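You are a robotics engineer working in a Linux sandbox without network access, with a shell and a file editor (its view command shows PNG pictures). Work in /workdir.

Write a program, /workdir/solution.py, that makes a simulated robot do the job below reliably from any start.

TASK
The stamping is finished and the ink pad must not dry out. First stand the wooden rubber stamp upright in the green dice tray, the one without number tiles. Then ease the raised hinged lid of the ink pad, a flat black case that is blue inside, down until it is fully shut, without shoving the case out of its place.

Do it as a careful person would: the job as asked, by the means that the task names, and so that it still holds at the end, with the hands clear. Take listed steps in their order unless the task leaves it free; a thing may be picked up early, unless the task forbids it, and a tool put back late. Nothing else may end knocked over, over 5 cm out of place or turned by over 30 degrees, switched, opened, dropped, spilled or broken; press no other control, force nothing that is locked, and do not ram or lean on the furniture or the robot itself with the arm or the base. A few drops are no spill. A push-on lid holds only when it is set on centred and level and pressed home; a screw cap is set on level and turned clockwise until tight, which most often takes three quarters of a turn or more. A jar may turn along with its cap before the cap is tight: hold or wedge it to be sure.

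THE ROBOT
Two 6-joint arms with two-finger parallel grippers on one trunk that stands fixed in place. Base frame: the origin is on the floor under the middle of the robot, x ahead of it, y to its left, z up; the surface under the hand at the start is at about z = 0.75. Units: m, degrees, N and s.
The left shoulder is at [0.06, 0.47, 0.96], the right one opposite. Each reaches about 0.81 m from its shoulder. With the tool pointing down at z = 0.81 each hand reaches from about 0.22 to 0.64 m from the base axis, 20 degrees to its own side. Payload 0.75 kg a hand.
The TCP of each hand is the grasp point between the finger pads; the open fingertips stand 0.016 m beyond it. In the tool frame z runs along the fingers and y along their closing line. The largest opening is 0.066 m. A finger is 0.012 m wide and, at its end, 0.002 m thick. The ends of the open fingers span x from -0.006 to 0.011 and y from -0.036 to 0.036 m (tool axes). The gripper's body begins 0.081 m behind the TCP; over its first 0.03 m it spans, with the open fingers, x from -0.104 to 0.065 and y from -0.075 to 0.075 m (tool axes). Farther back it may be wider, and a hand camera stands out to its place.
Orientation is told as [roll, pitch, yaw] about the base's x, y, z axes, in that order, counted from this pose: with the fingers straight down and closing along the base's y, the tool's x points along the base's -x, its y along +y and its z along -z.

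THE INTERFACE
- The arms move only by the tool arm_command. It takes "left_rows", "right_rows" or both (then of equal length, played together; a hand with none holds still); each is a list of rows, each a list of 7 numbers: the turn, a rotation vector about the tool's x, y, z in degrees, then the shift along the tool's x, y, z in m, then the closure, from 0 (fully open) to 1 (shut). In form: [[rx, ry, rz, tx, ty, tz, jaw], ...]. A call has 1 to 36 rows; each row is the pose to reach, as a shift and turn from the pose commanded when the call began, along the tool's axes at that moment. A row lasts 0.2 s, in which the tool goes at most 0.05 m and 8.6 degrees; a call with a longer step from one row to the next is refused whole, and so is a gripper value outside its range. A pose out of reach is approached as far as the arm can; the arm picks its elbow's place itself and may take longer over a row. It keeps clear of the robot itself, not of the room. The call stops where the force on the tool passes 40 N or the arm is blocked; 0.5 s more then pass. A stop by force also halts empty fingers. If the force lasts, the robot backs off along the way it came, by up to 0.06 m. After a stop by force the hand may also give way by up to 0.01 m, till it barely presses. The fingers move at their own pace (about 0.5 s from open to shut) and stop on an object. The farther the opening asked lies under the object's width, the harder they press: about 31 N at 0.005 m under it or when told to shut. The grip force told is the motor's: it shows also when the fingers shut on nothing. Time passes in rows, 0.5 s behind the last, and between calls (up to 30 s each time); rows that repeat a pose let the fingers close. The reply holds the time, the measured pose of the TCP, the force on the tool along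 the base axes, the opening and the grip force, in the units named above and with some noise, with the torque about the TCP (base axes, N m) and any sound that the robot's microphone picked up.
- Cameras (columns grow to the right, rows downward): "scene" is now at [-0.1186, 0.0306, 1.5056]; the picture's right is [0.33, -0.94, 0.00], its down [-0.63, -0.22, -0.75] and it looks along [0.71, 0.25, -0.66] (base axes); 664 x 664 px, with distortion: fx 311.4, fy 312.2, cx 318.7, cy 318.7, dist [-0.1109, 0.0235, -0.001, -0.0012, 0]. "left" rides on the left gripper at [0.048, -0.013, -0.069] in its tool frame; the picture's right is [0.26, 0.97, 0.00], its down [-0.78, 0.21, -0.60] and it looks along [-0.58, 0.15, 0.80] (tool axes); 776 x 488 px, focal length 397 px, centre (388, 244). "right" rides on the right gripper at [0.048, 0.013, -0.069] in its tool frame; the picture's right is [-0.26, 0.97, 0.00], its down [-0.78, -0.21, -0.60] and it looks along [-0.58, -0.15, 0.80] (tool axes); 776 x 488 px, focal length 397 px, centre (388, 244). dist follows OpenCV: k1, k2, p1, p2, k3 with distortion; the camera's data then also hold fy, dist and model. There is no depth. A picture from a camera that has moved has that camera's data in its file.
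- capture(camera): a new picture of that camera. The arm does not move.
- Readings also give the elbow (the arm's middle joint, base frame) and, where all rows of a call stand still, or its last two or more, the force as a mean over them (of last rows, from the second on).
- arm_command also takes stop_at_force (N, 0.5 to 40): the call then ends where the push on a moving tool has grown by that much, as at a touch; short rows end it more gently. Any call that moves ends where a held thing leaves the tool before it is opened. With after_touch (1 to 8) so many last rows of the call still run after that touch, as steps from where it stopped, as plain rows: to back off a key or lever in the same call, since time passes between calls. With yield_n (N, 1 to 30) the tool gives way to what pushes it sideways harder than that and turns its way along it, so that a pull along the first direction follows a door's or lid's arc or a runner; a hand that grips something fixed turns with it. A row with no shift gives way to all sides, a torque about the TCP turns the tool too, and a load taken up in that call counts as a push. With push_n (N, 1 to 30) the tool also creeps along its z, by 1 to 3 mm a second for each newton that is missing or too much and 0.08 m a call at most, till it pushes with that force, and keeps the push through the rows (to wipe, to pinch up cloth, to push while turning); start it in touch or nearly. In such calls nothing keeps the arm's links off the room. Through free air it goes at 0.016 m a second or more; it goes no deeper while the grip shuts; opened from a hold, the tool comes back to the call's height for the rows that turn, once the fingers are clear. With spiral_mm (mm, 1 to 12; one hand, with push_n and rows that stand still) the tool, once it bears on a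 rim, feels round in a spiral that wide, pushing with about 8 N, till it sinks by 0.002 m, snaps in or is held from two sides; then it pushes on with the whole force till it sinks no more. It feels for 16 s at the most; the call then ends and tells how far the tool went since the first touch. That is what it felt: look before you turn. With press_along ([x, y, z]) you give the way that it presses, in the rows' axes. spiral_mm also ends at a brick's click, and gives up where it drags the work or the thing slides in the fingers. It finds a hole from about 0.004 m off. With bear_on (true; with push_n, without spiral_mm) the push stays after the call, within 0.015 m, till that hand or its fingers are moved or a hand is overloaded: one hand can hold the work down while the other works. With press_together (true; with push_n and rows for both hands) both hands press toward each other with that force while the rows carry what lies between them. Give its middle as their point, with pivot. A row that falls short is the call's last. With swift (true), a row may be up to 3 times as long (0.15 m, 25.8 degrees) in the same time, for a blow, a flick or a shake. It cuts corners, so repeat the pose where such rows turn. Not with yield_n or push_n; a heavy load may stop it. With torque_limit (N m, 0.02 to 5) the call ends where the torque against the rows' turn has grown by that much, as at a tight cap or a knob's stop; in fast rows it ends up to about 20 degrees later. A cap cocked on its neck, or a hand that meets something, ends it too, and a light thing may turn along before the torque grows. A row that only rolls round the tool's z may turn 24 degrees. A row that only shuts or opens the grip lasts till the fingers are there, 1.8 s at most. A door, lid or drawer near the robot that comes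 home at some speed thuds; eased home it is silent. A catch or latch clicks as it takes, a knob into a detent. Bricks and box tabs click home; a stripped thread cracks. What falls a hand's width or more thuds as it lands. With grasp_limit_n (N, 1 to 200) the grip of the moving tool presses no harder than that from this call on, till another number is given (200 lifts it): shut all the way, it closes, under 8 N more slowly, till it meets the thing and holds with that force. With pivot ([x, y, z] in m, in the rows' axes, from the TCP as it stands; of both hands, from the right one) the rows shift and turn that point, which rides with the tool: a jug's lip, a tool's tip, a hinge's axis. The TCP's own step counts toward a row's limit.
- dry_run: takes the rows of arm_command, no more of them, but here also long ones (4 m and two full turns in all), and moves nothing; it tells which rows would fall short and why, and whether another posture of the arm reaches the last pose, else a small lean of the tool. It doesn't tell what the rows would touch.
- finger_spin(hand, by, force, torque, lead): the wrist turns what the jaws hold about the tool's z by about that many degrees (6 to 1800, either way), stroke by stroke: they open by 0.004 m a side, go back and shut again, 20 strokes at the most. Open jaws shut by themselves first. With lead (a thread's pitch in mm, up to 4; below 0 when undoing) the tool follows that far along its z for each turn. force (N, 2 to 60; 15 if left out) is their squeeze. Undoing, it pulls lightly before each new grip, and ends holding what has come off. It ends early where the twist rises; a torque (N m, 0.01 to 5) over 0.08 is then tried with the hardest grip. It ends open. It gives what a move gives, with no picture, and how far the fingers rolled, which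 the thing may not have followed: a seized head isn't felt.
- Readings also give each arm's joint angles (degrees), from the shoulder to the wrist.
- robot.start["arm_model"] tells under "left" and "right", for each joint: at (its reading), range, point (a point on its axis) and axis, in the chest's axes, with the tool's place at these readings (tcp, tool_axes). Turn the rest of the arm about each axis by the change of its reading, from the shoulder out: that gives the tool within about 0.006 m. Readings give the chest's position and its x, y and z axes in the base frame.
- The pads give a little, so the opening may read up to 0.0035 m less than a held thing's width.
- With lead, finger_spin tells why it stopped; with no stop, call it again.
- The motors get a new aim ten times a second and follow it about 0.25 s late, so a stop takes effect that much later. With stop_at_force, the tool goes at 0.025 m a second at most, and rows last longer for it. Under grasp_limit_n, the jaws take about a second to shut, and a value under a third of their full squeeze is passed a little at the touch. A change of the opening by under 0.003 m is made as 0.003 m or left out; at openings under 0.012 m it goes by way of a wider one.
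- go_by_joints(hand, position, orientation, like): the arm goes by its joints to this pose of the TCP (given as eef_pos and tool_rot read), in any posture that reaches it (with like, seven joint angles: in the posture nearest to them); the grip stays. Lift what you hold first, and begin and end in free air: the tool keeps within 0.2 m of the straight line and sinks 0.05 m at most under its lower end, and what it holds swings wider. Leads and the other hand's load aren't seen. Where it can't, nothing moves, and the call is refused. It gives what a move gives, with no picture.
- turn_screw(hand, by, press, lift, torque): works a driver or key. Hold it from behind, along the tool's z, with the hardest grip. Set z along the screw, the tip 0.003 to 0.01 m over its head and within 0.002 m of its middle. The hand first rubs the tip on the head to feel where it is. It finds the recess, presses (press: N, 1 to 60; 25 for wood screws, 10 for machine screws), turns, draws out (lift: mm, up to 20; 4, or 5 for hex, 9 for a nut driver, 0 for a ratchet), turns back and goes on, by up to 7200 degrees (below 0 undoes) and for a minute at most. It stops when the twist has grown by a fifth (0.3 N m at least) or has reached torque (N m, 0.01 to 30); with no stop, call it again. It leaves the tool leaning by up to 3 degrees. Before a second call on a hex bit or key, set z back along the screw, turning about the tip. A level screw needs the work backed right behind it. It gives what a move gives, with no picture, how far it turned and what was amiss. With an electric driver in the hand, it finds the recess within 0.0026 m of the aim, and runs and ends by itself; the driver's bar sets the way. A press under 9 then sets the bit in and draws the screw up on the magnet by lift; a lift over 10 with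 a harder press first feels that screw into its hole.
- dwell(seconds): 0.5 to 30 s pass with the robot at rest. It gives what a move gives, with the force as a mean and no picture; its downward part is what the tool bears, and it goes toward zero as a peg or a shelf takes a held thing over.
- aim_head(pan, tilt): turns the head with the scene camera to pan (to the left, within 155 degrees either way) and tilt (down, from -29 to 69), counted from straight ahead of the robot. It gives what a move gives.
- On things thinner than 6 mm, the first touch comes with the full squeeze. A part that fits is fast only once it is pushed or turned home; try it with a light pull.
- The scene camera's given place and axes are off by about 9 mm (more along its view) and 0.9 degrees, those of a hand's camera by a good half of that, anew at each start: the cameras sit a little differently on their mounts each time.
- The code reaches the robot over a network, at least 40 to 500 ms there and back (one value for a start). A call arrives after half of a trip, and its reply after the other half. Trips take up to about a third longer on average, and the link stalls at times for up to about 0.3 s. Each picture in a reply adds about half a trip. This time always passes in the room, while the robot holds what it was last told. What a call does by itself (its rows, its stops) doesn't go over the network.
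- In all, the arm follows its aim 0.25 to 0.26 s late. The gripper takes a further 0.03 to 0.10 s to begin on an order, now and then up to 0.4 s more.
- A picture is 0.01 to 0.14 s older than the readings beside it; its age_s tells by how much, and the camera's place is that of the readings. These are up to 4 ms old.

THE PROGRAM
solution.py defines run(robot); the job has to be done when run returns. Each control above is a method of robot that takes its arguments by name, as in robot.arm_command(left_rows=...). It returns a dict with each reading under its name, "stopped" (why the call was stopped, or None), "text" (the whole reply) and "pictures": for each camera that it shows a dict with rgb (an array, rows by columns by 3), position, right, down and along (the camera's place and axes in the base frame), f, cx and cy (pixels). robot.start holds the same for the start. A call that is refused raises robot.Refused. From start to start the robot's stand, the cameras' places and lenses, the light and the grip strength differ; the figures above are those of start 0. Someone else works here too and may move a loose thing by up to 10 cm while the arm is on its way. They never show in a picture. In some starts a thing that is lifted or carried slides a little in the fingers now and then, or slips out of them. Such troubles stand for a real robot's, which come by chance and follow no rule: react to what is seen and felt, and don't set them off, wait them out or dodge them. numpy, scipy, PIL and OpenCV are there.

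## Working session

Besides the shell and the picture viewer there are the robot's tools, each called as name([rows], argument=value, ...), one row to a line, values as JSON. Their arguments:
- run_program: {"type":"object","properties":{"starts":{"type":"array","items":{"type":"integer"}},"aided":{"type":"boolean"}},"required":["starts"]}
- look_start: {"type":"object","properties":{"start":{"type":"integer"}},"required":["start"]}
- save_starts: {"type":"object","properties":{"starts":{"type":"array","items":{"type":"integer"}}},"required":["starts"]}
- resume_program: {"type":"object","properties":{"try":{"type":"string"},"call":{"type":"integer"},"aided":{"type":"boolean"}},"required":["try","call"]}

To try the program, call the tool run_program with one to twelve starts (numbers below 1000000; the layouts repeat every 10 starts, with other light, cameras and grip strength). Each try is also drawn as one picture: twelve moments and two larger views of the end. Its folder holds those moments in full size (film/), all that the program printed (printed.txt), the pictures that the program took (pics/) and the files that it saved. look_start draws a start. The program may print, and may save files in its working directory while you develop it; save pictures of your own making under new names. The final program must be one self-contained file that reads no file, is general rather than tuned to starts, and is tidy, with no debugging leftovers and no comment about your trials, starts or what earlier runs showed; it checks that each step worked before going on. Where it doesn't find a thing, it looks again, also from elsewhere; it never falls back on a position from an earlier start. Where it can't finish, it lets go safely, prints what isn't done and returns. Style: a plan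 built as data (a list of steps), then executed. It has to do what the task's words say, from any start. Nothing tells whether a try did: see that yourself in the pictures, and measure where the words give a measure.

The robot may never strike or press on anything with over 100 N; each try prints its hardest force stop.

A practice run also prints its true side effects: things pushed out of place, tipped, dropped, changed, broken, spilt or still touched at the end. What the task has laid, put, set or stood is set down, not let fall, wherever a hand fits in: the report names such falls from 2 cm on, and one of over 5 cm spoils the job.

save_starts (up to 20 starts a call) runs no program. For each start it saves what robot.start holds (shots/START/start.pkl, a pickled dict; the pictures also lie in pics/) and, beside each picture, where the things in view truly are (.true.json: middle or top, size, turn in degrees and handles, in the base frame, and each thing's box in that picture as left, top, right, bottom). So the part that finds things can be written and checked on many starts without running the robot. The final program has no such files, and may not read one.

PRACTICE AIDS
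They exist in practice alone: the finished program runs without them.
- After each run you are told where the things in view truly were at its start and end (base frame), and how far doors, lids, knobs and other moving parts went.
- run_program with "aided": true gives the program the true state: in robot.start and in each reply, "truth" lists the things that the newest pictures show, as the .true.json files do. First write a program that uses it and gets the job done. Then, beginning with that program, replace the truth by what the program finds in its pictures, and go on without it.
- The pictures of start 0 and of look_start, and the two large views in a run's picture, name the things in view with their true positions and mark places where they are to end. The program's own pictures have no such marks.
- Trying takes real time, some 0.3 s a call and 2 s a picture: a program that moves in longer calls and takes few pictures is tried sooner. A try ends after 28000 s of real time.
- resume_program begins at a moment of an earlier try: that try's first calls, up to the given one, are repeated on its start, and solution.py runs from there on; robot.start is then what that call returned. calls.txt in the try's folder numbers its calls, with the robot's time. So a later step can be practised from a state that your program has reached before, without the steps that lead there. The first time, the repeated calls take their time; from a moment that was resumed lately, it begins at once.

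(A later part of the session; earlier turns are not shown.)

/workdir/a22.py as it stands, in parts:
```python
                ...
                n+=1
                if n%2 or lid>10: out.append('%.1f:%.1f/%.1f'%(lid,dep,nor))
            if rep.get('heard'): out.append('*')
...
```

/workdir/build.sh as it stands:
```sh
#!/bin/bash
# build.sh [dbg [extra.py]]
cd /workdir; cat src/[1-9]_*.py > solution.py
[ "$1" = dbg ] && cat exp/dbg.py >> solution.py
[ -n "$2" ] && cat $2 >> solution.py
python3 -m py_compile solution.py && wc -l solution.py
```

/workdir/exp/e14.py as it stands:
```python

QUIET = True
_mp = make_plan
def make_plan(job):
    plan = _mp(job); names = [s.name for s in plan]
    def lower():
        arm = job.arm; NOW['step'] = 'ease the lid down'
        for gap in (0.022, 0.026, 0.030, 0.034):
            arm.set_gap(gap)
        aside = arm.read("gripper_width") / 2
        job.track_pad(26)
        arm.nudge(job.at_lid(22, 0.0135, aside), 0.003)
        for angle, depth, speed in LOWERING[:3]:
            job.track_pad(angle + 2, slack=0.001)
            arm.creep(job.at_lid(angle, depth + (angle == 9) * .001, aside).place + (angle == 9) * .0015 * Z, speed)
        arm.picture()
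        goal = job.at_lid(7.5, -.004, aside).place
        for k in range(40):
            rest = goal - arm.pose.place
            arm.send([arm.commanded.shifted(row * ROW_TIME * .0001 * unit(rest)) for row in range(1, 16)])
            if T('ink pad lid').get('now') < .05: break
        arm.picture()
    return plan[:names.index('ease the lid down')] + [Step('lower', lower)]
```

run_program(starts=[31,34,35,37,39,40,41,42,43,44], aided=true)

```text
start 31: the program ran to its end; ended at 281 s after 127 calls; force stops 0; side effects: none; picture: runs/024_start31/film.png
truly, at the start (base frame, m): rubber stamp middle [0.32, -0.09, 0.801], turned 0.0 degrees; dice tray top [0.35, 0.12, 0.756], turned -2.0 degrees; ink pad lid middle [0.32, -0.036, 0.792], turned to 111.3 degrees (shut 0.0, open 150.0); dice tray middle [0.35, 0.12, 0.769], turned 0.0 degrees; ink pad middle [0.32, -0.09, 0.756], turned 0.0 degrees; blue die middle [0.611, 0.127, 0.759], turned -83.0 degrees; blue die middle [0.612, 0.108, 0.759], turned -86.0 degrees; pen cap middle [0.601, 0.224, 0.756], turned 77.0 degrees; folded card leaf middle [0.601, 0.253, 0.764], turned to 0.6 degrees (shut -50.0, open 120.0); folded card middle [0.608, 0.251, 0.75], turned -104.0 degrees; dice tower middle [0.33, -0.56, 0.865], turned -90.0 degrees; black sketch pen middle [0.609, 0.281, 0.755], turned 77.0 degrees; card box right tab middle [0.674, -0.156, 0.76], turned to 80.0 degrees (shut 90.0, open 95.0); card box tongue middle [0.694, -0.136, 0.769], turned to -7.0 degrees (shut 0.0, open 95.0); card box flap middle [0.693, -0.135, 0.758], turned to 37.0 degrees (shut 0.0, open 90.0)
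truly, at the end (base frame, m): rubber stamp middle [0.381, 0.139, 0.795], turned 8.0 degrees; dice tray top [0.35, 0.12, 0.756], turned -2.0 degrees; ink pad lid middle [0.32, -0.09, 0.764], turned to -0.0 degrees (shut 0.0, open 150.0); ink pad middle [0.32, -0.089, 0.756], turned 0.0 degrees; dice tray middle [0.35, 0.12, 0.769], turned 0.0 degrees; blue die middle [0.612, 0.108, 0.759], turned -86.0 degrees; card box tongue middle [0.694, -0.136, 0.769], turned to -7.0 degrees (shut 0.0, open 95.0); blue die middle [0.611, 0.127, 0.759], turned -83.0 degrees; card box middle [0.724, -0.177, 0.76], turned -144.0 degrees; dice tower middle [0.33, -0.56, 0.865], turned -90.0 degrees; pen cap middle [0.601, 0.224, 0.756], turned 77.0 degrees
truly, parts that move: ink pad lid turns from 0 (shut) to 150 (open) degrees: 111.3 at the start, -0 to 111.4 on the way, -0 at the end; folded card leaf turns from -50 (shut) to 120 (open) degrees: 0.6 at the start, 0.6 to 0.6 on the way, 0.6 at the end; card box right tab turns from 90 (shut) to 95 (open) degrees: 80 at the start, 80 to 80 on the way, 80 at the end; card box tongue turns from 0 (shut) to 95 (open) degrees: -7 at the start, -7 to -7 on the way, -7 at the end; card box flap turns from 0 (shut) to 90 (open) degrees: 37 at the start, 37 to 37 on the way, 37 at the end
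The stamp stands in the tray and the ink pad is shut.

start 34: the program ran to its end; ended at 313 s after 131 calls; force stops 0; side effects: none; picture: runs/024_start34/film.png
truly, at the start (base frame, m): rubber stamp middle [0.37, -0.04, 0.801], turned 0.0 degrees; dice tray top [0.4, 0.17, 0.756], turned -2.0 degrees; ink pad lid middle [0.37, 0.014, 0.792], turned to 111.3 degrees (shut 0.0, open 150.0); ink pad middle [0.37, -0.04, 0.756], turned 0.0 degrees; dice tray middle [0.4, 0.17, 0.769], turned 0.0 degrees; dice tower middle [0.38, -0.51, 0.865], turned -90.0 degrees; card box right tab middle [0.724, -0.106, 0.76], turned to 80.0 degrees (shut 90.0, open 95.0); card box tongue middle [0.744, -0.086, 0.769], turned to -7.0 degrees (shut 0.0, open 95.0); card box flap middle [0.743, -0.085, 0.758], turned to 37.0 degrees (shut 0.0, open 90.0); blue die middle [0.662, 0.158, 0.759], turned -86.0 degrees; blue die middle [0.661, 0.177, 0.759], turned -83.0 degrees; pen cap middle [0.651, 0.274, 0.756], turned 77.0 degrees; folded card leaf middle [0.651, 0.303, 0.764], turned to 0.6 degrees (shut -50.0, open 120.0); card box middle [0.774, -0.127, 0.76], turned -144.0 degrees
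truly, at the end (base frame, m): rubber stamp middle [0.364, 0.156, 0.795], turned 6.0 degrees; dice tray top [0.4, 0.17, 0.756], turned -2.0 degrees; ink pad lid middle [0.37, -0.04, 0.764], turned to -0.0 degrees (shut 0.0, open 150.0); ink pad middle [0.37, -0.04, 0.756], turned 0.0 degrees; dice tray middle [0.4, 0.17, 0.769], turned 0.0 degrees; blue die middle [0.662, 0.158, 0.759], turned -86.0 degrees; card box tongue middle [0.744, -0.086, 0.769], turned to -7.0 degrees (shut 0.0, open 95.0); blue die middle [0.661, 0.177, 0.759], turned -83.0 degrees; card box middle [0.774, -0.127, 0.76], turned -144.0 degrees; dice tower middle [0.38, -0.51, 0.865], turned -90.0 degrees; pen cap middle [0.651, 0.274, 0.756], turned 77.0 degrees
truly, parts that move: ink pad lid turns from 0 (shut) to 150 (open) degrees: 111.3 at the start, -0 to 111.4 on the way, -0 at the end; card box right tab turns from 90 (shut) to 95 (open) degrees: 80 at the start, 80 to 80 on the way, 80 at the end; card box tongue turns from 0 (shut) to 95 (open) degrees: -7 at the start, -7 to -7 on the way, -7 at the end; card box flap turns from 0 (shut) to 90 (open) degrees: 37 at the start, 37 to 37 on the way, 37 at the end; folded card leaf turns from -50 (shut) to 120 (open) degrees: 0.6 at the start, 0.6 to 0.6 on the way, 0.6 at the end
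The stamp stands in the tray and the ink pad is shut.

start 35: the program ran to its end; ended at 392 s after 147 calls; force stops 0; side effects: ink pad lid is still touched; picture: runs/024_start35/film.png
truly, at the start (base frame, m): rubber stamp middle [0.32, -0.09, 0.801], turned 0.0 degrees; dice tray top [0.35, 0.12, 0.756], turned -2.0 degrees; ink pad lid middle [0.32, -0.036, 0.792], turned to 111.3 degrees (shut 0.0, open 150.0); ink pad middle [0.32, -0.09, 0.756], turned 0.0 degrees; dice tray middle [0.35, 0.12, 0.769], turned 0.0 degrees; dice tower middle [0.33, -0.56, 0.865], turned -90.0 degrees; card box right tab middle [0.674, -0.156, 0.76], turned to 80.0 degrees (shut 90.0, open 95.0); card box tongue middle [0.694, -0.136, 0.769], turned to -7.0 degrees (shut 0.0, open 95.0); card box flap middle [0.693, -0.135, 0.758], turned to 37.0 degrees (shut 0.0, open 90.0); card box middle [0.724, -0.177, 0.76], turned -144.0 degrees; blue die middle [0.611, 0.127, 0.759], turned -82.0 degrees; blue die middle [0.612, 0.108, 0.759], turned -85.0 degrees; pen cap middle [0.6, 0.224, 0.756], turned 77.0 degrees; folded card leaf middle [0.601, 0.253, 0.764], turned to 0.6 degrees (shut -50.0, open 120.0); folded card middle [0.608, 0.251, 0.75], turned -104.0 degrees; black sketch pen middle [0.609, 0.281, 0.755], turned 77.0 degrees
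truly, at the end (base frame, m): rubber stamp middle [0.381, 0.125, 0.795], turned 8.0 degrees; dice tray top [0.35, 0.12, 0.756], turned -2.0 degrees; ink pad lid middle [0.32, -0.087, 0.764], turned to -0.0 degrees (shut 0.0, open 150.0); ink pad middle [0.32, -0.087, 0.756], turned 1.0 degrees; dice tray middle [0.35, 0.12, 0.769], turned 0.0 degrees; blue die middle [0.612, 0.108, 0.759], turned -85.0 degrees; card box tongue middle [0.694, -0.136, 0.769], turned to -7.0 degrees (shut 0.0, open 95.0); blue die middle [0.611, 0.127, 0.759], turned -82.0 degrees; card box middle [0.724, -0.177, 0.76], turned -144.0 degrees; pen cap middle [0.6, 0.224, 0.756], turned 77.0 degrees; dice tower middle [0.33, -0.56, 0.865], turned -90.0 degrees; playing card middle [0.707, 0.116, 0.771], turned -83.0 degrees
truly, parts that move: ink pad lid turns from 0 (shut) to 150 (open) degrees: 111.3 at the start, -0 to 111.3 on the way, -0 at the end; card box right tab turns from 90 (shut) to 95 (open) degrees: 80 at the start, 80 to 80 on the way, 80 at the end; card box tongue turns from 0 (shut) to 95 (open) degrees: -7 at the start, -7 to -7 on the way, -7 at the end; card box flap turns from 0 (shut) to 90 (open) degrees: 37 at the start, 37 to 37 on the way, 37 at the end; folded card leaf turns from -50 (shut) to 120 (open) degrees: 0.6 at the start, 0.6 to 0.6 on the way, 0.6 at the end
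The stamp stands in the tray and the ink pad is shut.

start 37: the program ran to its end; ended at 308 s after 130 calls; force stops 0; side effects: none; picture: runs/024_start37/film.png
truly, at the start (base frame, m): rubber stamp middle [0.37, -0.09, 0.801], turned 0.0 degrees; dice tray top [0.4, 0.12, 0.756], turned -2.0 degrees; ink pad lid middle [0.37, -0.036, 0.792], turned to 111.3 degrees (shut 0.0, open 150.0); dice tray middle [0.4, 0.12, 0.769], turned 0.0 degrees; ink pad middle [0.37, -0.09, 0.756], turned 0.0 degrees; blue die middle [0.661, 0.127, 0.759], turned -83.0 degrees; pen cap middle [0.651, 0.224, 0.756], turned 77.0 degrees; blue die middle [0.662, 0.108, 0.759], turned -86.0 degrees; folded card leaf middle [0.651, 0.253, 0.764], turned to 0.6 degrees (shut -50.0, open 120.0); folded card middle [0.658, 0.251, 0.75], turned -104.0 degrees; black sketch pen middle [0.659, 0.281, 0.755], turned 77.0 degrees; dice tower middle [0.38, -0.56, 0.865], turned -90.0 degrees; playing card middle [0.757, 0.116, 0.771], turned -83.0 degrees; playing card middle [0.756, 0.116, 0.77], turned -83.0 degrees; playing card middle [0.757, 0.116, 0.771], turned -83.0 degrees; playing card middle [0.756, 0.116, 0.769], turned -83.0 degrees
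truly, at the end (base frame, m): rubber stamp middle [0.417, 0.117, 0.795], turned 10.0 degrees; dice tray top [0.4, 0.12, 0.756], turned -2.0 degrees; ink pad lid middle [0.37, -0.089, 0.764], turned to -0.0 degrees (shut 0.0, open 150.0); ink pad middle [0.37, -0.089, 0.756], turned 0.0 degrees; dice tray middle [0.4, 0.12, 0.769], turned 0.0 degrees; blue die middle [0.662, 0.108, 0.759], turned -86.0 degrees; card box flap middle [0.743, -0.135, 0.758], turned to 37.0 degrees (shut 0.0, open 90.0); card box tongue middle [0.744, -0.136, 0.769], turned to -7.0 degrees (shut 0.0, open 95.0); blue die middle [0.661, 0.127, 0.759], turned -83.0 degrees; card box middle [0.774, -0.177, 0.76], turned -144.0 degrees; dice tower middle [0.38, -0.56, 0.865], turned -90.0 degrees; pen cap middle [0.651, 0.224, 0.756], turned 77.0 degrees; playing card middle [0.755, 0.117, 0.761], turned -83.0 degrees; playing card middle [0.756, 0.116, 0.765], turned -83.0 degrees; playing card middle [0.756, 0.116, 0.77], turned -83.0 degrees; playing card middle [0.756, 0.117, 0.762], turned -83.0 degrees
truly, parts that move: ink pad lid turns from 0 (shut) to 150 (open) degrees: 111.3 at the start, -0 to 111.4 on the way, -0 at the end; folded card leaf turns from -50 (shut) to 120 (open) degrees: 0.6 at the start, 0.6 to 0.6 on the way, 0.6 at the end; card box right tab turns from 90 (shut) to 95 (open) degrees: 80 at the start, 80 to 80 on the way, 80 at the end; card box tongue turns from 0 (shut) to 95 (open) degrees: -7 at the start, -7 to -7 on the way, -7 at the end; card box flap turns from 0 (shut) to 90 (open) degrees: 37 at the start, 37 to 37 on the way, 37 at the end
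The stamp stands in the tray and the ink pad is shut.

start 39: the program ran to its end; ended at 328 s after 127 calls; force stops 0; side effects: ink pad lid is still touched; picture: runs/024_start39/film.png
truly, at the start (base frame, m): rubber stamp middle [0.32, -0.09, 0.801], turned 0.0 degrees; dice tray top [0.35, 0.12, 0.756], turned -2.0 degrees; ink pad lid middle [0.32, -0.036, 0.792], turned to 111.3 degrees (shut 0.0, open 150.0); dice tray middle [0.35, 0.12, 0.769], turned 0.0 degrees; ink pad middle [0.32, -0.09, 0.756], turned 0.0 degrees; blue die middle [0.612, 0.108, 0.759], turned -86.0 degrees; blue die middle [0.611, 0.127, 0.759], turned -83.0 degrees; pen cap middle [0.601, 0.224, 0.756], turned 77.0 degrees; folded card leaf middle [0.601, 0.253, 0.764], turned to 0.6 degrees (shut -50.0, open 120.0); folded card middle [0.608, 0.251, 0.75], turned -104.0 degrees; card box right tab middle [0.674, -0.156, 0.76], turned to 80.0 degrees (shut 90.0, open 95.0); black sketch pen middle [0.609, 0.281, 0.755], turned 77.0 degrees; dice tower middle [0.33, -0.56, 0.865], turned -90.0 degrees; card box tongue middle [0.694, -0.136, 0.769], turned to -7.0 degrees (shut 0.0, open 95.0); card box flap middle [0.693, -0.135, 0.758], turned to 37.0 degrees (shut 0.0, open 90.0); playing card middle [0.707, 0.116, 0.771], turned -83.0 degrees
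truly, at the end (base frame, m): rubber stamp middle [0.381, 0.132, 0.795], turned 9.0 degrees; dice tray top [0.35, 0.12, 0.756], turned -2.0 degrees; ink pad lid middle [0.32, -0.089, 0.764], turned to -0.0 degrees (shut 0.0, open 150.0); ink pad middle [0.32, -0.088, 0.756], turned 0.0 degrees; dice tray middle [0.35, 0.12, 0.769], turned 0.0 degrees; blue die middle [0.612, 0.108, 0.759], turned -86.0 degrees; card box tongue middle [0.694, -0.136, 0.769], turned to -7.0 degrees (shut 0.0, open 95.0); blue die middle [0.611, 0.127, 0.759], turned -83.0 degrees; card box middle [0.724, -0.177, 0.76], turned -144.0 degrees; pen cap middle [0.601, 0.224, 0.756], turned 77.0 degrees; dice tower middle [0.33, -0.56, 0.865], turned -90.0 degrees
truly, parts that move: ink pad lid turns from 0 (shut) to 150 (open) degrees: 111.3 at the start, -0 to 111.3 on the way, -0 at the end; folded card leaf turns from -50 (shut) to 120 (open) degrees: 0.6 at the start, 0.6 to 0.6 on the way, 0.6 at the end; card box right tab turns from 90 (shut) to 95 (open) degrees: 80 at the start, 80 to 80 on the way, 80 at the end; card box tongue turns from 0 (shut) to 95 (open) degrees: -7 at the start, -7 to -7 on the way, -7 at the end; card box flap turns from 0 (shut) to 90 (open) degrees: 37 at the start, 37 to 37 on the way, 37 at the end
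The stamp stands in the tray and the ink pad is shut.

start 40: the program ran to its end; ended at 327 s after 136 calls; force stops 0; side effects: none; picture: runs/024_start40/film.png
truly, at the start (base frame, m): rubber stamp middle [0.37, -0.04, 0.801], turned 0.0 degrees; dice tray top [0.4, 0.17, 0.756], turned -2.0 degrees; ink pad lid middle [0.37, 0.014, 0.792], turned to 111.3 degrees (shut 0.0, open 150.0); ink pad middle [0.37, -0.04, 0.756], turned 0.0 degrees; dice tray middle [0.4, 0.17, 0.769], turned 0.0 degrees; blue die middle [0.661, 0.177, 0.759], turned -83.0 degrees; blue die middle [0.662, 0.158, 0.759], turned -86.0 degrees; pen cap middle [0.651, 0.274, 0.756], turned 77.0 degrees; folded card leaf middle [0.651, 0.303, 0.764], turned to 0.6 degrees (shut -50.0, open 120.0); card box right tab middle [0.724, -0.106, 0.76], turned to 80.0 degrees (shut 90.0, open 95.0); folded card middle [0.658, 0.301, 0.75], turned -104.0 degrees; black sketch pen middle [0.659, 0.331, 0.755], turned 77.0 degrees; card box tongue middle [0.744, -0.086, 0.769], turned to -7.0 degrees (shut 0.0, open 95.0); card box flap middle [0.743, -0.085, 0.758], turned to 37.0 degrees (shut 0.0, open 90.0); dice tower middle [0.38, -0.51, 0.865], turned -90.0 degrees; card box middle [0.774, -0.127, 0.76], turned -144.0 degrees
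truly, at the end (base frame, m): rubber stamp middle [0.362, 0.151, 0.795], turned 6.0 degrees; dice tray top [0.4, 0.17, 0.756], turned -2.0 degrees; ink pad lid middle [0.371, -0.038, 0.764], turned to -0.0 degrees (shut 0.0, open 150.0); ink pad middle [0.371, -0.038, 0.756], turned 1.0 degrees; dice tray middle [0.4, 0.17, 0.769], turned 0.0 degrees; blue die middle [0.662, 0.158, 0.759], turned -86.0 degrees; card box tongue middle [0.744, -0.086, 0.769], turned to -7.0 degrees (shut 0.0, open 95.0); blue die middle [0.661, 0.177, 0.759], turned -83.0 degrees; card box middle [0.774, -0.127, 0.76], turned -144.0 degrees; pen cap middle [0.651, 0.274, 0.756], turned 77.0 degrees; dice tower middle [0.38, -0.51, 0.865], turned -90.0 degrees; playing card middle [0.756, 0.166, 0.765], turned -83.0 degrees; playing card middle [0.756, 0.167, 0.762], turned -83.0 degrees; playing card middle [0.755, 0.167, 0.761], turned -83.0 degrees; playing card middle [0.756, 0.167, 0.763], turned -83.0 degrees; playing card middle [0.757, 0.166, 0.771], turned -83.0 degrees
truly, parts that move: ink pad lid turns from 0 (shut) to 150 (open) degrees: 111.3 at the start, -0 to 111.3 on the way, -0 at the end; folded card leaf turns from -50 (shut) to 120 (open) degrees: 0.6 at the start, 0.6 to 0.6 on the way, 0.6 at the end; card box right tab turns from 90 (shut) to 95 (open) degrees: 80 at the start, 80 to 80 on the way, 80 at the end; card box tongue turns from 0 (shut) to 95 (open) degrees: -7 at the start, -7 to -7 on the way, -7 at the end; card box flap turns from 0 (shut) to 90 (open) degrees: 37 at the start, 37 to 37 on the way, 37 at the end
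The stamp stands in the tray and the ink pad is shut.

start 41: the program ran to its end; ended at 354 s after 132 calls; force stops 0; side effects: none; picture: runs/024_start41/film.png
truly, at the start (base frame, m): rubber stamp middle [0.32, -0.09, 0.801], turned 0.0 degrees; dice tray top [0.35, 0.12, 0.756], turned -2.0 degrees; ink pad lid middle [0.32, -0.036, 0.792], turned to 111.3 degrees (shut 0.0, open 150.0); dice tray middle [0.35, 0.12, 0.769], turned 0.0 degrees; ink pad middle [0.32, -0.09, 0.756], turned 0.0 degrees; blue die middle [0.611, 0.127, 0.759], turned -83.0 degrees; blue die middle [0.612, 0.108, 0.759], turned -86.0 degrees; pen cap middle [0.601, 0.224, 0.756], turned 77.0 degrees; folded card leaf middle [0.601, 0.253, 0.764], turned to 0.6 degrees (shut -50.0, open 120.0); card box right tab middle [0.674, -0.156, 0.76], turned to 80.0 degrees (shut 90.0, open 95.0); folded card middle [0.608, 0.251, 0.75], turned -104.0 degrees; card box tongue middle [0.694, -0.136, 0.769], turned to -7.0 degrees (shut 0.0, open 95.0); black sketch pen middle [0.609, 0.281, 0.755], turned 77.0 degrees; card box flap middle [0.693, -0.135, 0.758], turned to 37.0 degrees (shut 0.0, open 90.0); dice tower middle [0.33, -0.56, 0.865], turned -90.0 degrees; card box middle [0.724, -0.177, 0.76], turned -144.0 degrees
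truly, at the end (base frame, m): rubber stamp middle [0.373, 0.126, 0.795], turned 8.0 degrees; dice tray top [0.35, 0.12, 0.756], turned -2.0 degrees; ink pad lid middle [0.32, -0.09, 0.764], turned to -0.0 degrees (shut 0.0, open 150.0); ink pad middle [0.32, -0.089, 0.756], turned 0.0 degrees; dice tray middle [0.35, 0.12, 0.769], turned 0.0 degrees; blue die middle [0.612, 0.108, 0.759], turned -86.0 degrees; card box tongue middle [0.694, -0.136, 0.769], turned to -7.0 degrees (shut 0.0, open 95.0); blue die middle [0.611, 0.127, 0.759], turned -83.0 degrees; card box middle [0.724, -0.177, 0.76], turned -144.0 degrees; pen cap middle [0.601, 0.224, 0.756], turned 77.0 degrees; dice tower middle [0.33, -0.56, 0.865], turned -90.0 degrees; playing card middle [0.705, 0.117, 0.761], turned -83.0 degrees; playing card middle [0.707, 0.116, 0.771], turned -83.0 degrees
truly, parts that move: ink pad lid turns from 0 (shut) to 150 (open) degrees: 111.3 at the start, -0 to 111.4 on the way, -0 at the end; folded card leaf turns from -50 (shut) to 120 (open) degrees: 0.6 at the start, 0.6 to 0.6 on the way, 0.6 at the end; card box right tab turns from 90 (shut) to 95 (open) degrees: 80 at the start, 80 to 80 on the way, 80 at the end; card box tongue turns from 0 (shut) to 95 (open) degrees: -7 at the start, -7 to -7 on the way, -7 at the end; card box flap turns from 0 (shut) to 90 (open) degrees: 37 at the start, 37 to 37 on the way, 37 at the end
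The stamp stands in the tray and the ink pad is shut.

start 42: the program ran to its end; ended at 300 s after 129 calls; force stops 0; side effects: none; picture: runs/024_start42/film.png
truly, at the start (base frame, m): rubber stamp middle [0.37, -0.14, 0.801], turned 0.0 degrees; dice tray top [0.4, 0.07, 0.756], turned -2.0 degrees; ink pad lid middle [0.37, -0.086, 0.792], turned to 111.3 degrees (shut 0.0, open 150.0); dice tray middle [0.4, 0.07, 0.769], turned 0.0 degrees; dice tower middle [0.38, -0.61, 0.865], turned -90.0 degrees; ink pad middle [0.37, -0.14, 0.756], turned 0.0 degrees; card box right tab middle [0.724, -0.206, 0.76], turned to 80.0 degrees (shut 90.0, open 95.0); blue die middle [0.661, 0.077, 0.759], turned -83.0 degrees; blue die middle [0.662, 0.058, 0.759], turned -86.0 degrees; pen cap middle [0.65, 0.174, 0.756], turned 77.0 degrees; card box tongue middle [0.744, -0.186, 0.769], turned to -7.0 degrees (shut 0.0, open 95.0); folded card leaf middle [0.651, 0.203, 0.764], turned to 0.6 degrees (shut -50.0, open 120.0); card box flap middle [0.743, -0.185, 0.758], turned to 37.0 degrees (shut 0.0, open 90.0); folded card middle [0.658, 0.201, 0.75], turned -104.0 degrees; card box middle [0.774, -0.227, 0.76], turned -144.0 degrees; black sketch pen middle [0.659, 0.231, 0.755], turned 77.0 degrees
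truly, at the end (base frame, m): rubber stamp middle [0.418, 0.087, 0.795], turned 10.0 degrees; dice tray top [0.4, 0.07, 0.756], turned -2.0 degrees; ink pad lid middle [0.37, -0.139, 0.764], turned to -0.0 degrees (shut 0.0, open 150.0); ink pad middle [0.37, -0.138, 0.756], turned 0.0 degrees; dice tray middle [0.4, 0.07, 0.769], turned 0.0 degrees; blue die middle [0.662, 0.058, 0.759], turned -86.0 degrees; card box tongue middle [0.744, -0.186, 0.769], turned to -7.0 degrees (shut 0.0, open 95.0); blue die middle [0.661, 0.077, 0.759], turned -83.0 degrees; card box middle [0.774, -0.227, 0.76], turned -144.0 degrees; pen cap middle [0.65, 0.174, 0.756], turned 77.0 degrees; dice tower middle [0.38, -0.61, 0.865], turned -90.0 degrees; playing card middle [0.755, 0.067, 0.761], turned -83.0 degrees; playing card middle [0.757, 0.066, 0.771], turned -83.0 degrees
truly, parts that move: ink pad lid turns from 0 (shut) to 150 (open) degrees: 111.3 at the start, -0 to 111.3 on the way, -0 at the end; card box right tab turns from 90 (shut) to 95 (open) degrees: 80 at the start, 80 to 80 on the way, 80 at the end; card box tongue turns from 0 (shut) to 95 (open) degrees: -7 at the start, -7 to -7 on the way, -7 at the end; folded card leaf turns from -50 (shut) to 120 (open) degrees: 0.6 at the start, 0.6 to 0.6 on the way, 0.6 at the end; card box flap turns from 0 (shut) to 90 (open) degrees: 37 at the start, 37 to 37 on the way, 37 at the end
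The stamp stands in the tray and the ink pad is shut.

start 43: the program ran to its end; ended at 300 s after 133 calls; force stops 0; side effects: ink pad lid is still touched; picture: runs/024_start43/film.png
truly, at the start (base frame, m): rubber stamp middle [0.37, -0.09, 0.801], turned 0.0 degrees; dice tray top [0.4, 0.12, 0.756], turned -2.0 degrees; ink pad lid middle [0.37, -0.036, 0.792], turned to 111.3 degrees (shut 0.0, open 150.0); dice tray middle [0.4, 0.12, 0.769], turned 0.0 degrees; ink pad middle [0.37, -0.09, 0.756], turned 0.0 degrees; blue die middle [0.662, 0.108, 0.759], turned -86.0 degrees; blue die middle [0.661, 0.127, 0.759], turned -83.0 degrees; pen cap middle [0.651, 0.224, 0.756], turned 77.0 degrees; folded card leaf middle [0.651, 0.253, 0.764], turned to 0.6 degrees (shut -50.0, open 120.0); card box right tab middle [0.724, -0.156, 0.76], turned to 80.0 degrees (shut 90.0, open 95.0); folded card middle [0.658, 0.251, 0.75], turned -104.0 degrees; dice tower middle [0.38, -0.56, 0.865], turned -90.0 degrees; card box tongue middle [0.744, -0.136, 0.769], turned to -7.0 degrees (shut 0.0, open 95.0); black sketch pen middle [0.659, 0.281, 0.755], turned 77.0 degrees
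truly, at the end (base frame, m): rubber stamp middle [0.415, 0.13, 0.795], turned 9.0 degrees; dice tray top [0.4, 0.12, 0.756], turned -2.0 degrees; ink pad lid middle [0.37, -0.088, 0.764], turned to -0.0 degrees (shut 0.0, open 150.0); ink pad middle [0.37, -0.088, 0.756], turned 0.0 degrees; dice tray middle [0.4, 0.12, 0.769], turned 0.0 degrees; blue die middle [0.662, 0.108, 0.759], turned -86.0 degrees; card box tongue middle [0.744, -0.136, 0.769], turned to -7.0 degrees (shut 0.0, open 95.0); blue die middle [0.661, 0.127, 0.759], turned -83.0 degrees; card box middle [0.774, -0.177, 0.76], turned -144.0 degrees; pen cap middle [0.651, 0.224, 0.756], turned 77.0 degrees; dice tower middle [0.38, -0.56, 0.865], turned -90.0 degrees; playing card middle [0.757, 0.116, 0.771], turned -83.0 degrees
truly, parts that move: ink pad lid turns from 0 (shut) to 150 (open) degrees: 111.3 at the start, -0 to 111.3 on the way, -0 at the end; folded card leaf turns from -50 (shut) to 120 (open) degrees: 0.6 at the start, 0.6 to 0.6 on the way, 0.6 at the end; card box right tab turns from 90 (shut) to 95 (open) degrees: 80 at the start, 80 to 80 on the way, 80 at the end; card box tongue turns from 0 (shut) to 95 (open) degrees: -7 at the start, -7 to -7 on the way, -7 at the end; card box flap turns from 0 (shut) to 90 (open) degrees: 37 at the start, 37 to 37 on the way, 37 at the end
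The stamp stands in the tray and the ink pad is shut.

start 44: the program ran to its end; ended at 424 s after 144 calls; force stops 0; side effects: none; picture: runs/024_start44/film.png
truly, at the start (base frame, m): rubber stamp middle [0.37, -0.04, 0.801], turned 0.0 degrees; dice tray top [0.4, 0.17, 0.756], turned -2.0 degrees; ink pad lid middle [0.37, 0.014, 0.792], turned to 111.3 degrees (shut 0.0, open 150.0); dice tray middle [0.4, 0.17, 0.769], turned 0.0 degrees; ink pad middle [0.37, -0.04, 0.756], turned 0.0 degrees; blue die middle [0.661, 0.177, 0.759], turned -83.0 degrees; blue die middle [0.662, 0.158, 0.759], turned -86.0 degrees; pen cap middle [0.651, 0.274, 0.756], turned 77.0 degrees; folded card leaf middle [0.651, 0.303, 0.764], turned to 0.6 degrees (shut -50.0, open 120.0); folded card middle [0.658, 0.301, 0.75], turned -104.0 degrees; dice tower middle [0.38, -0.51, 0.865], turned -90.0 degrees; black sketch pen middle [0.659, 0.331, 0.755], turned 77.0 degrees; card box right tab middle [0.724, -0.106, 0.76], turned to 80.0 degrees (shut 90.0, open 95.0); playing card middle [0.757, 0.166, 0.771], turned -83.0 degrees; playing card middle [0.756, 0.166, 0.77], turned -83.0 degrees; playing card middle [0.757, 0.166, 0.771], turned -83.0 degrees
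truly, at the end (base frame, m): rubber stamp middle [0.369, 0.154, 0.795], turned 6.0 degrees; dice tray top [0.4, 0.17, 0.756], turned -2.0 degrees; ink pad lid middle [0.37, -0.039, 0.764], turned to -0.0 degrees (shut 0.0, open 150.0); ink pad middle [0.37, -0.039, 0.756], turned 0.0 degrees; dice tray middle [0.4, 0.17, 0.769], turned 0.0 degrees; blue die middle [0.662, 0.158, 0.759], turned -86.0 degrees; card box tongue middle [0.744, -0.086, 0.769], turned to -7.0 degrees (shut 0.0, open 95.0); blue die middle [0.661, 0.177, 0.759], turned -83.0 degrees; card box middle [0.774, -0.127, 0.76], turned -144.0 degrees; dice tower middle [0.38, -0.51, 0.865], turned -90.0 degrees; pen cap middle [0.651, 0.274, 0.756], turned 77.0 degrees
truly, parts that move: ink pad lid turns from 0 (shut) to 150 (open) degrees: 111.3 at the start, -0 to 111.3 on the way, -0 at the end; folded card leaf turns from -50 (shut) to 120 (open) degrees: 0.6 at the start, 0.6 to 0.6 on the way, 0.6 at the end; card box right tab turns from 90 (shut) to 95 (open) degrees: 80 at the start, 80 to 80 on the way, 80 at the end; card box tongue turns from 0 (shut) to 95 (open) degrees: -7 at the start, -7 to -7 on the way, -7 at the end; card box flap turns from 0 (shut) to 90 (open) degrees: 37 at the start, 37 to 37 on the way, 37 at the end
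The stamp stands in the tray and the ink pad is shut.
```

```bash
cd /workdir && sed -i 's/if n%2 or lid>10: out/if n%2 or lid>10 or len(sys.argv)==2: out/' a22.py && python3 a22.py 024 | sed 's/mount.*| .*| .*|/../'
```

```text
024_start31 .. 9.8:8.6/1.8 8.9:7.9/1.9 8.4:7.5/1.8 [320 -89] 8.2:7.6/1.7 8.2:7.7/1.5 7.9:7.4/1.6 7.6:7.2/1.5 6.8:6.4/1.5 6.4:5.9/1.5 6.2:5.7/1.5 5.9:5.6/1.5 5.4:5.1/1.4 5.0:4.7/1.4 4.9:4.2/1.5 4.5:3.7/1.4 4.5:3.6/1.4 4.0:3.1/1.4 3.8:2.9/1.4 *
024_start34 .. 11.4:10.8/1.9 9.9:10.1/1.5 8.6:9.2/1.4 7.8:9.0/1.5 7.1:8.4/1.5 6.4:7.7/1.2 5.5:6.9/1.2 5.1:6.6/1.2 4.5:6.0/1.1 4.0:5.5/1.0 3.6:5.0/1.0 3.3:4.7/1.0 2.8:3.7/1.2 2.7:3.4/1.1 2.7:3.3/1.0 1.5:1.6/0.4 *
024_start35 .. 8.0:8.2/-0.4 7.9:8.5/-0.4 7.6:8.1/-0.4 7.4:8.0/-0.3 7.2:7.9/-0.3 6.6:7.5/-0.3 5.9:6.8/-0.3 5.4:6.2/-0.1 5.0:5.8/-0.2 4.5:5.3/-0.2 3.9:4.3/-0.6 3.2:3.6/-0.7 3.0:3.2/-0.5 2.7:2.9/-0.6 2.4:2.4/-0.5 2.0:2.0/-0.2 1.9:1.8/-0.3 2.0:1.9/-0.2 1.6:1.3/-0.3 1.8:1.3/-0.3 1.9:1.1/-0.5 2.0:1.1/-0.5 1.5:0.3/-0.5 1.6:0.2/-0.5 1.8:0.4/-0.5 *
024_start37 .. 10.1:9.1/0.9 9.4:8.8/0.6 8.6:8.4/0.8 7.9:7.9/0.7 7.2:7.0/0.6 6.8:6.8/0.7 6.2:6.7/0.5 5.7:6.3/0.5 5.0:5.5/0.3 4.8:5.3/0.3 4.4:4.8/0.3 4.1:4.3/0.6 3.7:3.8/0.6 3.2:3.0/0.5 3.1:2.8/0.6 2.9:2.6/0.5 2.7:2.2/0.5 2.3:1.6/0.5 1.5:0.5/0.3 *
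024_start39 .. 8.7:7.8/0.2 7.9:7.4/0.4 7.2:6.9/0.4 6.6:6.4/0.4 5.8:5.5/0.2 5.5:5.3/0.3 5.2:5.0/0.2 4.8:4.6/0.2 4.4:4.4/0.1 4.2:4.2/0.1 3.5:3.1/0.0 3.1:2.6/-0.0 2.5:1.9/-0.1 1.9:1.2/-0.1 [320 -88] 1.7:0.8/-0.2 1.8:0.8/-0.4 1.4:-0.1/-0.4 1.5:-0.2/-0.4 1.6:-0.3/-0.5 *
024_start40 .. 9.1:7.8/1.3 8.9:7.9/1.3 8.7:8.1/1.3 8.1:7.4/1.1 8.0:7.4/1.1 8.0:7.8/1.0 7.3:7.2/0.9 6.8:6.5/0.8 6.3:6.1/0.7 5.5:5.2/0.8 5.3:5.0/0.8 5.1:4.7/0.8 4.7:4.4/0.7 4.2:3.8/0.7 3.8:3.3/0.7 3.4:2.7/0.7 3.3:2.6/0.7 3.3:2.5/0.6 3.2:2.2/0.6 2.7:1.5/0.6 2.5:1.2/0.5 2.0:0.5/0.4 1.8:0.2/0.3 [370 -38] 1.9:0.1/0.2 [371 -38] 2.3:0.4/0.2 *
024_start41 .. 9.5:8.0/1.0 8.4:7.1/0.8 8.0:7.3/0.7 6.7:5.8/0.8 5.9:5.2/0.8 5.5:4.9/0.4 [320 -89] 5.4:5.0/0.3 5.2:4.8/0.3 4.7:4.3/0.3 4.6:4.2/0.3 4.5:4.1/0.4 4.1:3.8/0.3 3.3:2.9/0.5 2.8:2.3/0.4 2.5:1.9/0.3 2.5:1.8/0.2 2.1:1.1/0.0 2.1:0.8/0.0 2.0:0.6/-0.0 1.9:0.3/0.0 1.7:-0.1/-0.1 *
024_start42 .. 10.8:9.5/1.2 10.0:9.0/1.1 8.9:8.4/1.0 8.4:8.2/0.9 8.0:8.0/0.7 7.4:7.5/0.9 7.3:7.5/0.8 6.7:7.0/0.7 6.0:6.2/0.7 5.8:5.9/0.6 5.3:5.4/0.5 4.7:4.7/0.7 4.3:4.3/0.6 3.9:3.9/0.8 3.3:3.1/0.6 2.3:2.2/0.5 2.1:1.7/0.5 1.6:1.1/0.4 [370 -138] 1.7:1.1/0.3 1.8:1.0/0.3 *
024_start43 .. 8.6:7.9/1.2 7.7:7.1/1.3 7.2:6.8/1.4 6.3:6.2/1.1 6.1:6.3/1.1 5.9:6.2/1.1 5.4:5.4/1.4 4.7:4.6/1.3 3.9:4.1/1.1 [370 -88] 3.7:3.7/1.1 3.4:3.2/0.8 3.2:2.9/0.8 2.8:2.5/0.8 2.5:2.1/0.7 2.4:1.8/0.8 1.9:1.0/0.7 2.0:0.9/0.6 1.7:0.4/0.6 0.8:-0.9/0.1 *
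024_start44 .. 10.6:9.7/0.9 9.7:9.5/1.1 9.0:9.0/1.0 8.5:8.5/0.8 8.0:8.1/0.8 7.6:8.0/0.7 6.5:6.5/1.0 5.7:5.8/0.8 5.3:5.4/0.7 4.8:4.8/0.6 4.5:4.6/0.6 4.3:4.3/0.8 4.1:4.0/0.7 3.9:3.6/0.6 4.0:3.7/0.6 3.5:3.0/0.5 3.1:2.3/0.5 2.8:1.9/0.5 2.4:1.3/0.4 2.4:1.3/0.5 2.5:1.2/0.5 2.6:1.1/0.5 2.7:0.8/0.3 *
```

```bash
cd /workdir
cat > exp/e15.py <<'EOF'

LOWERING = [(17, 0.0125, 0.0003), (13, 0.0108, 0.00025), (9, 0.0092, 0.00015),
            (5.5, 0.0083, 0.00006), (1.5, 0.0075, 0.00006), (-1, 0.0045, 0.00006)]
EOF
./build.sh dbg exp/e15.py
```

```text
1050 solution.py
```

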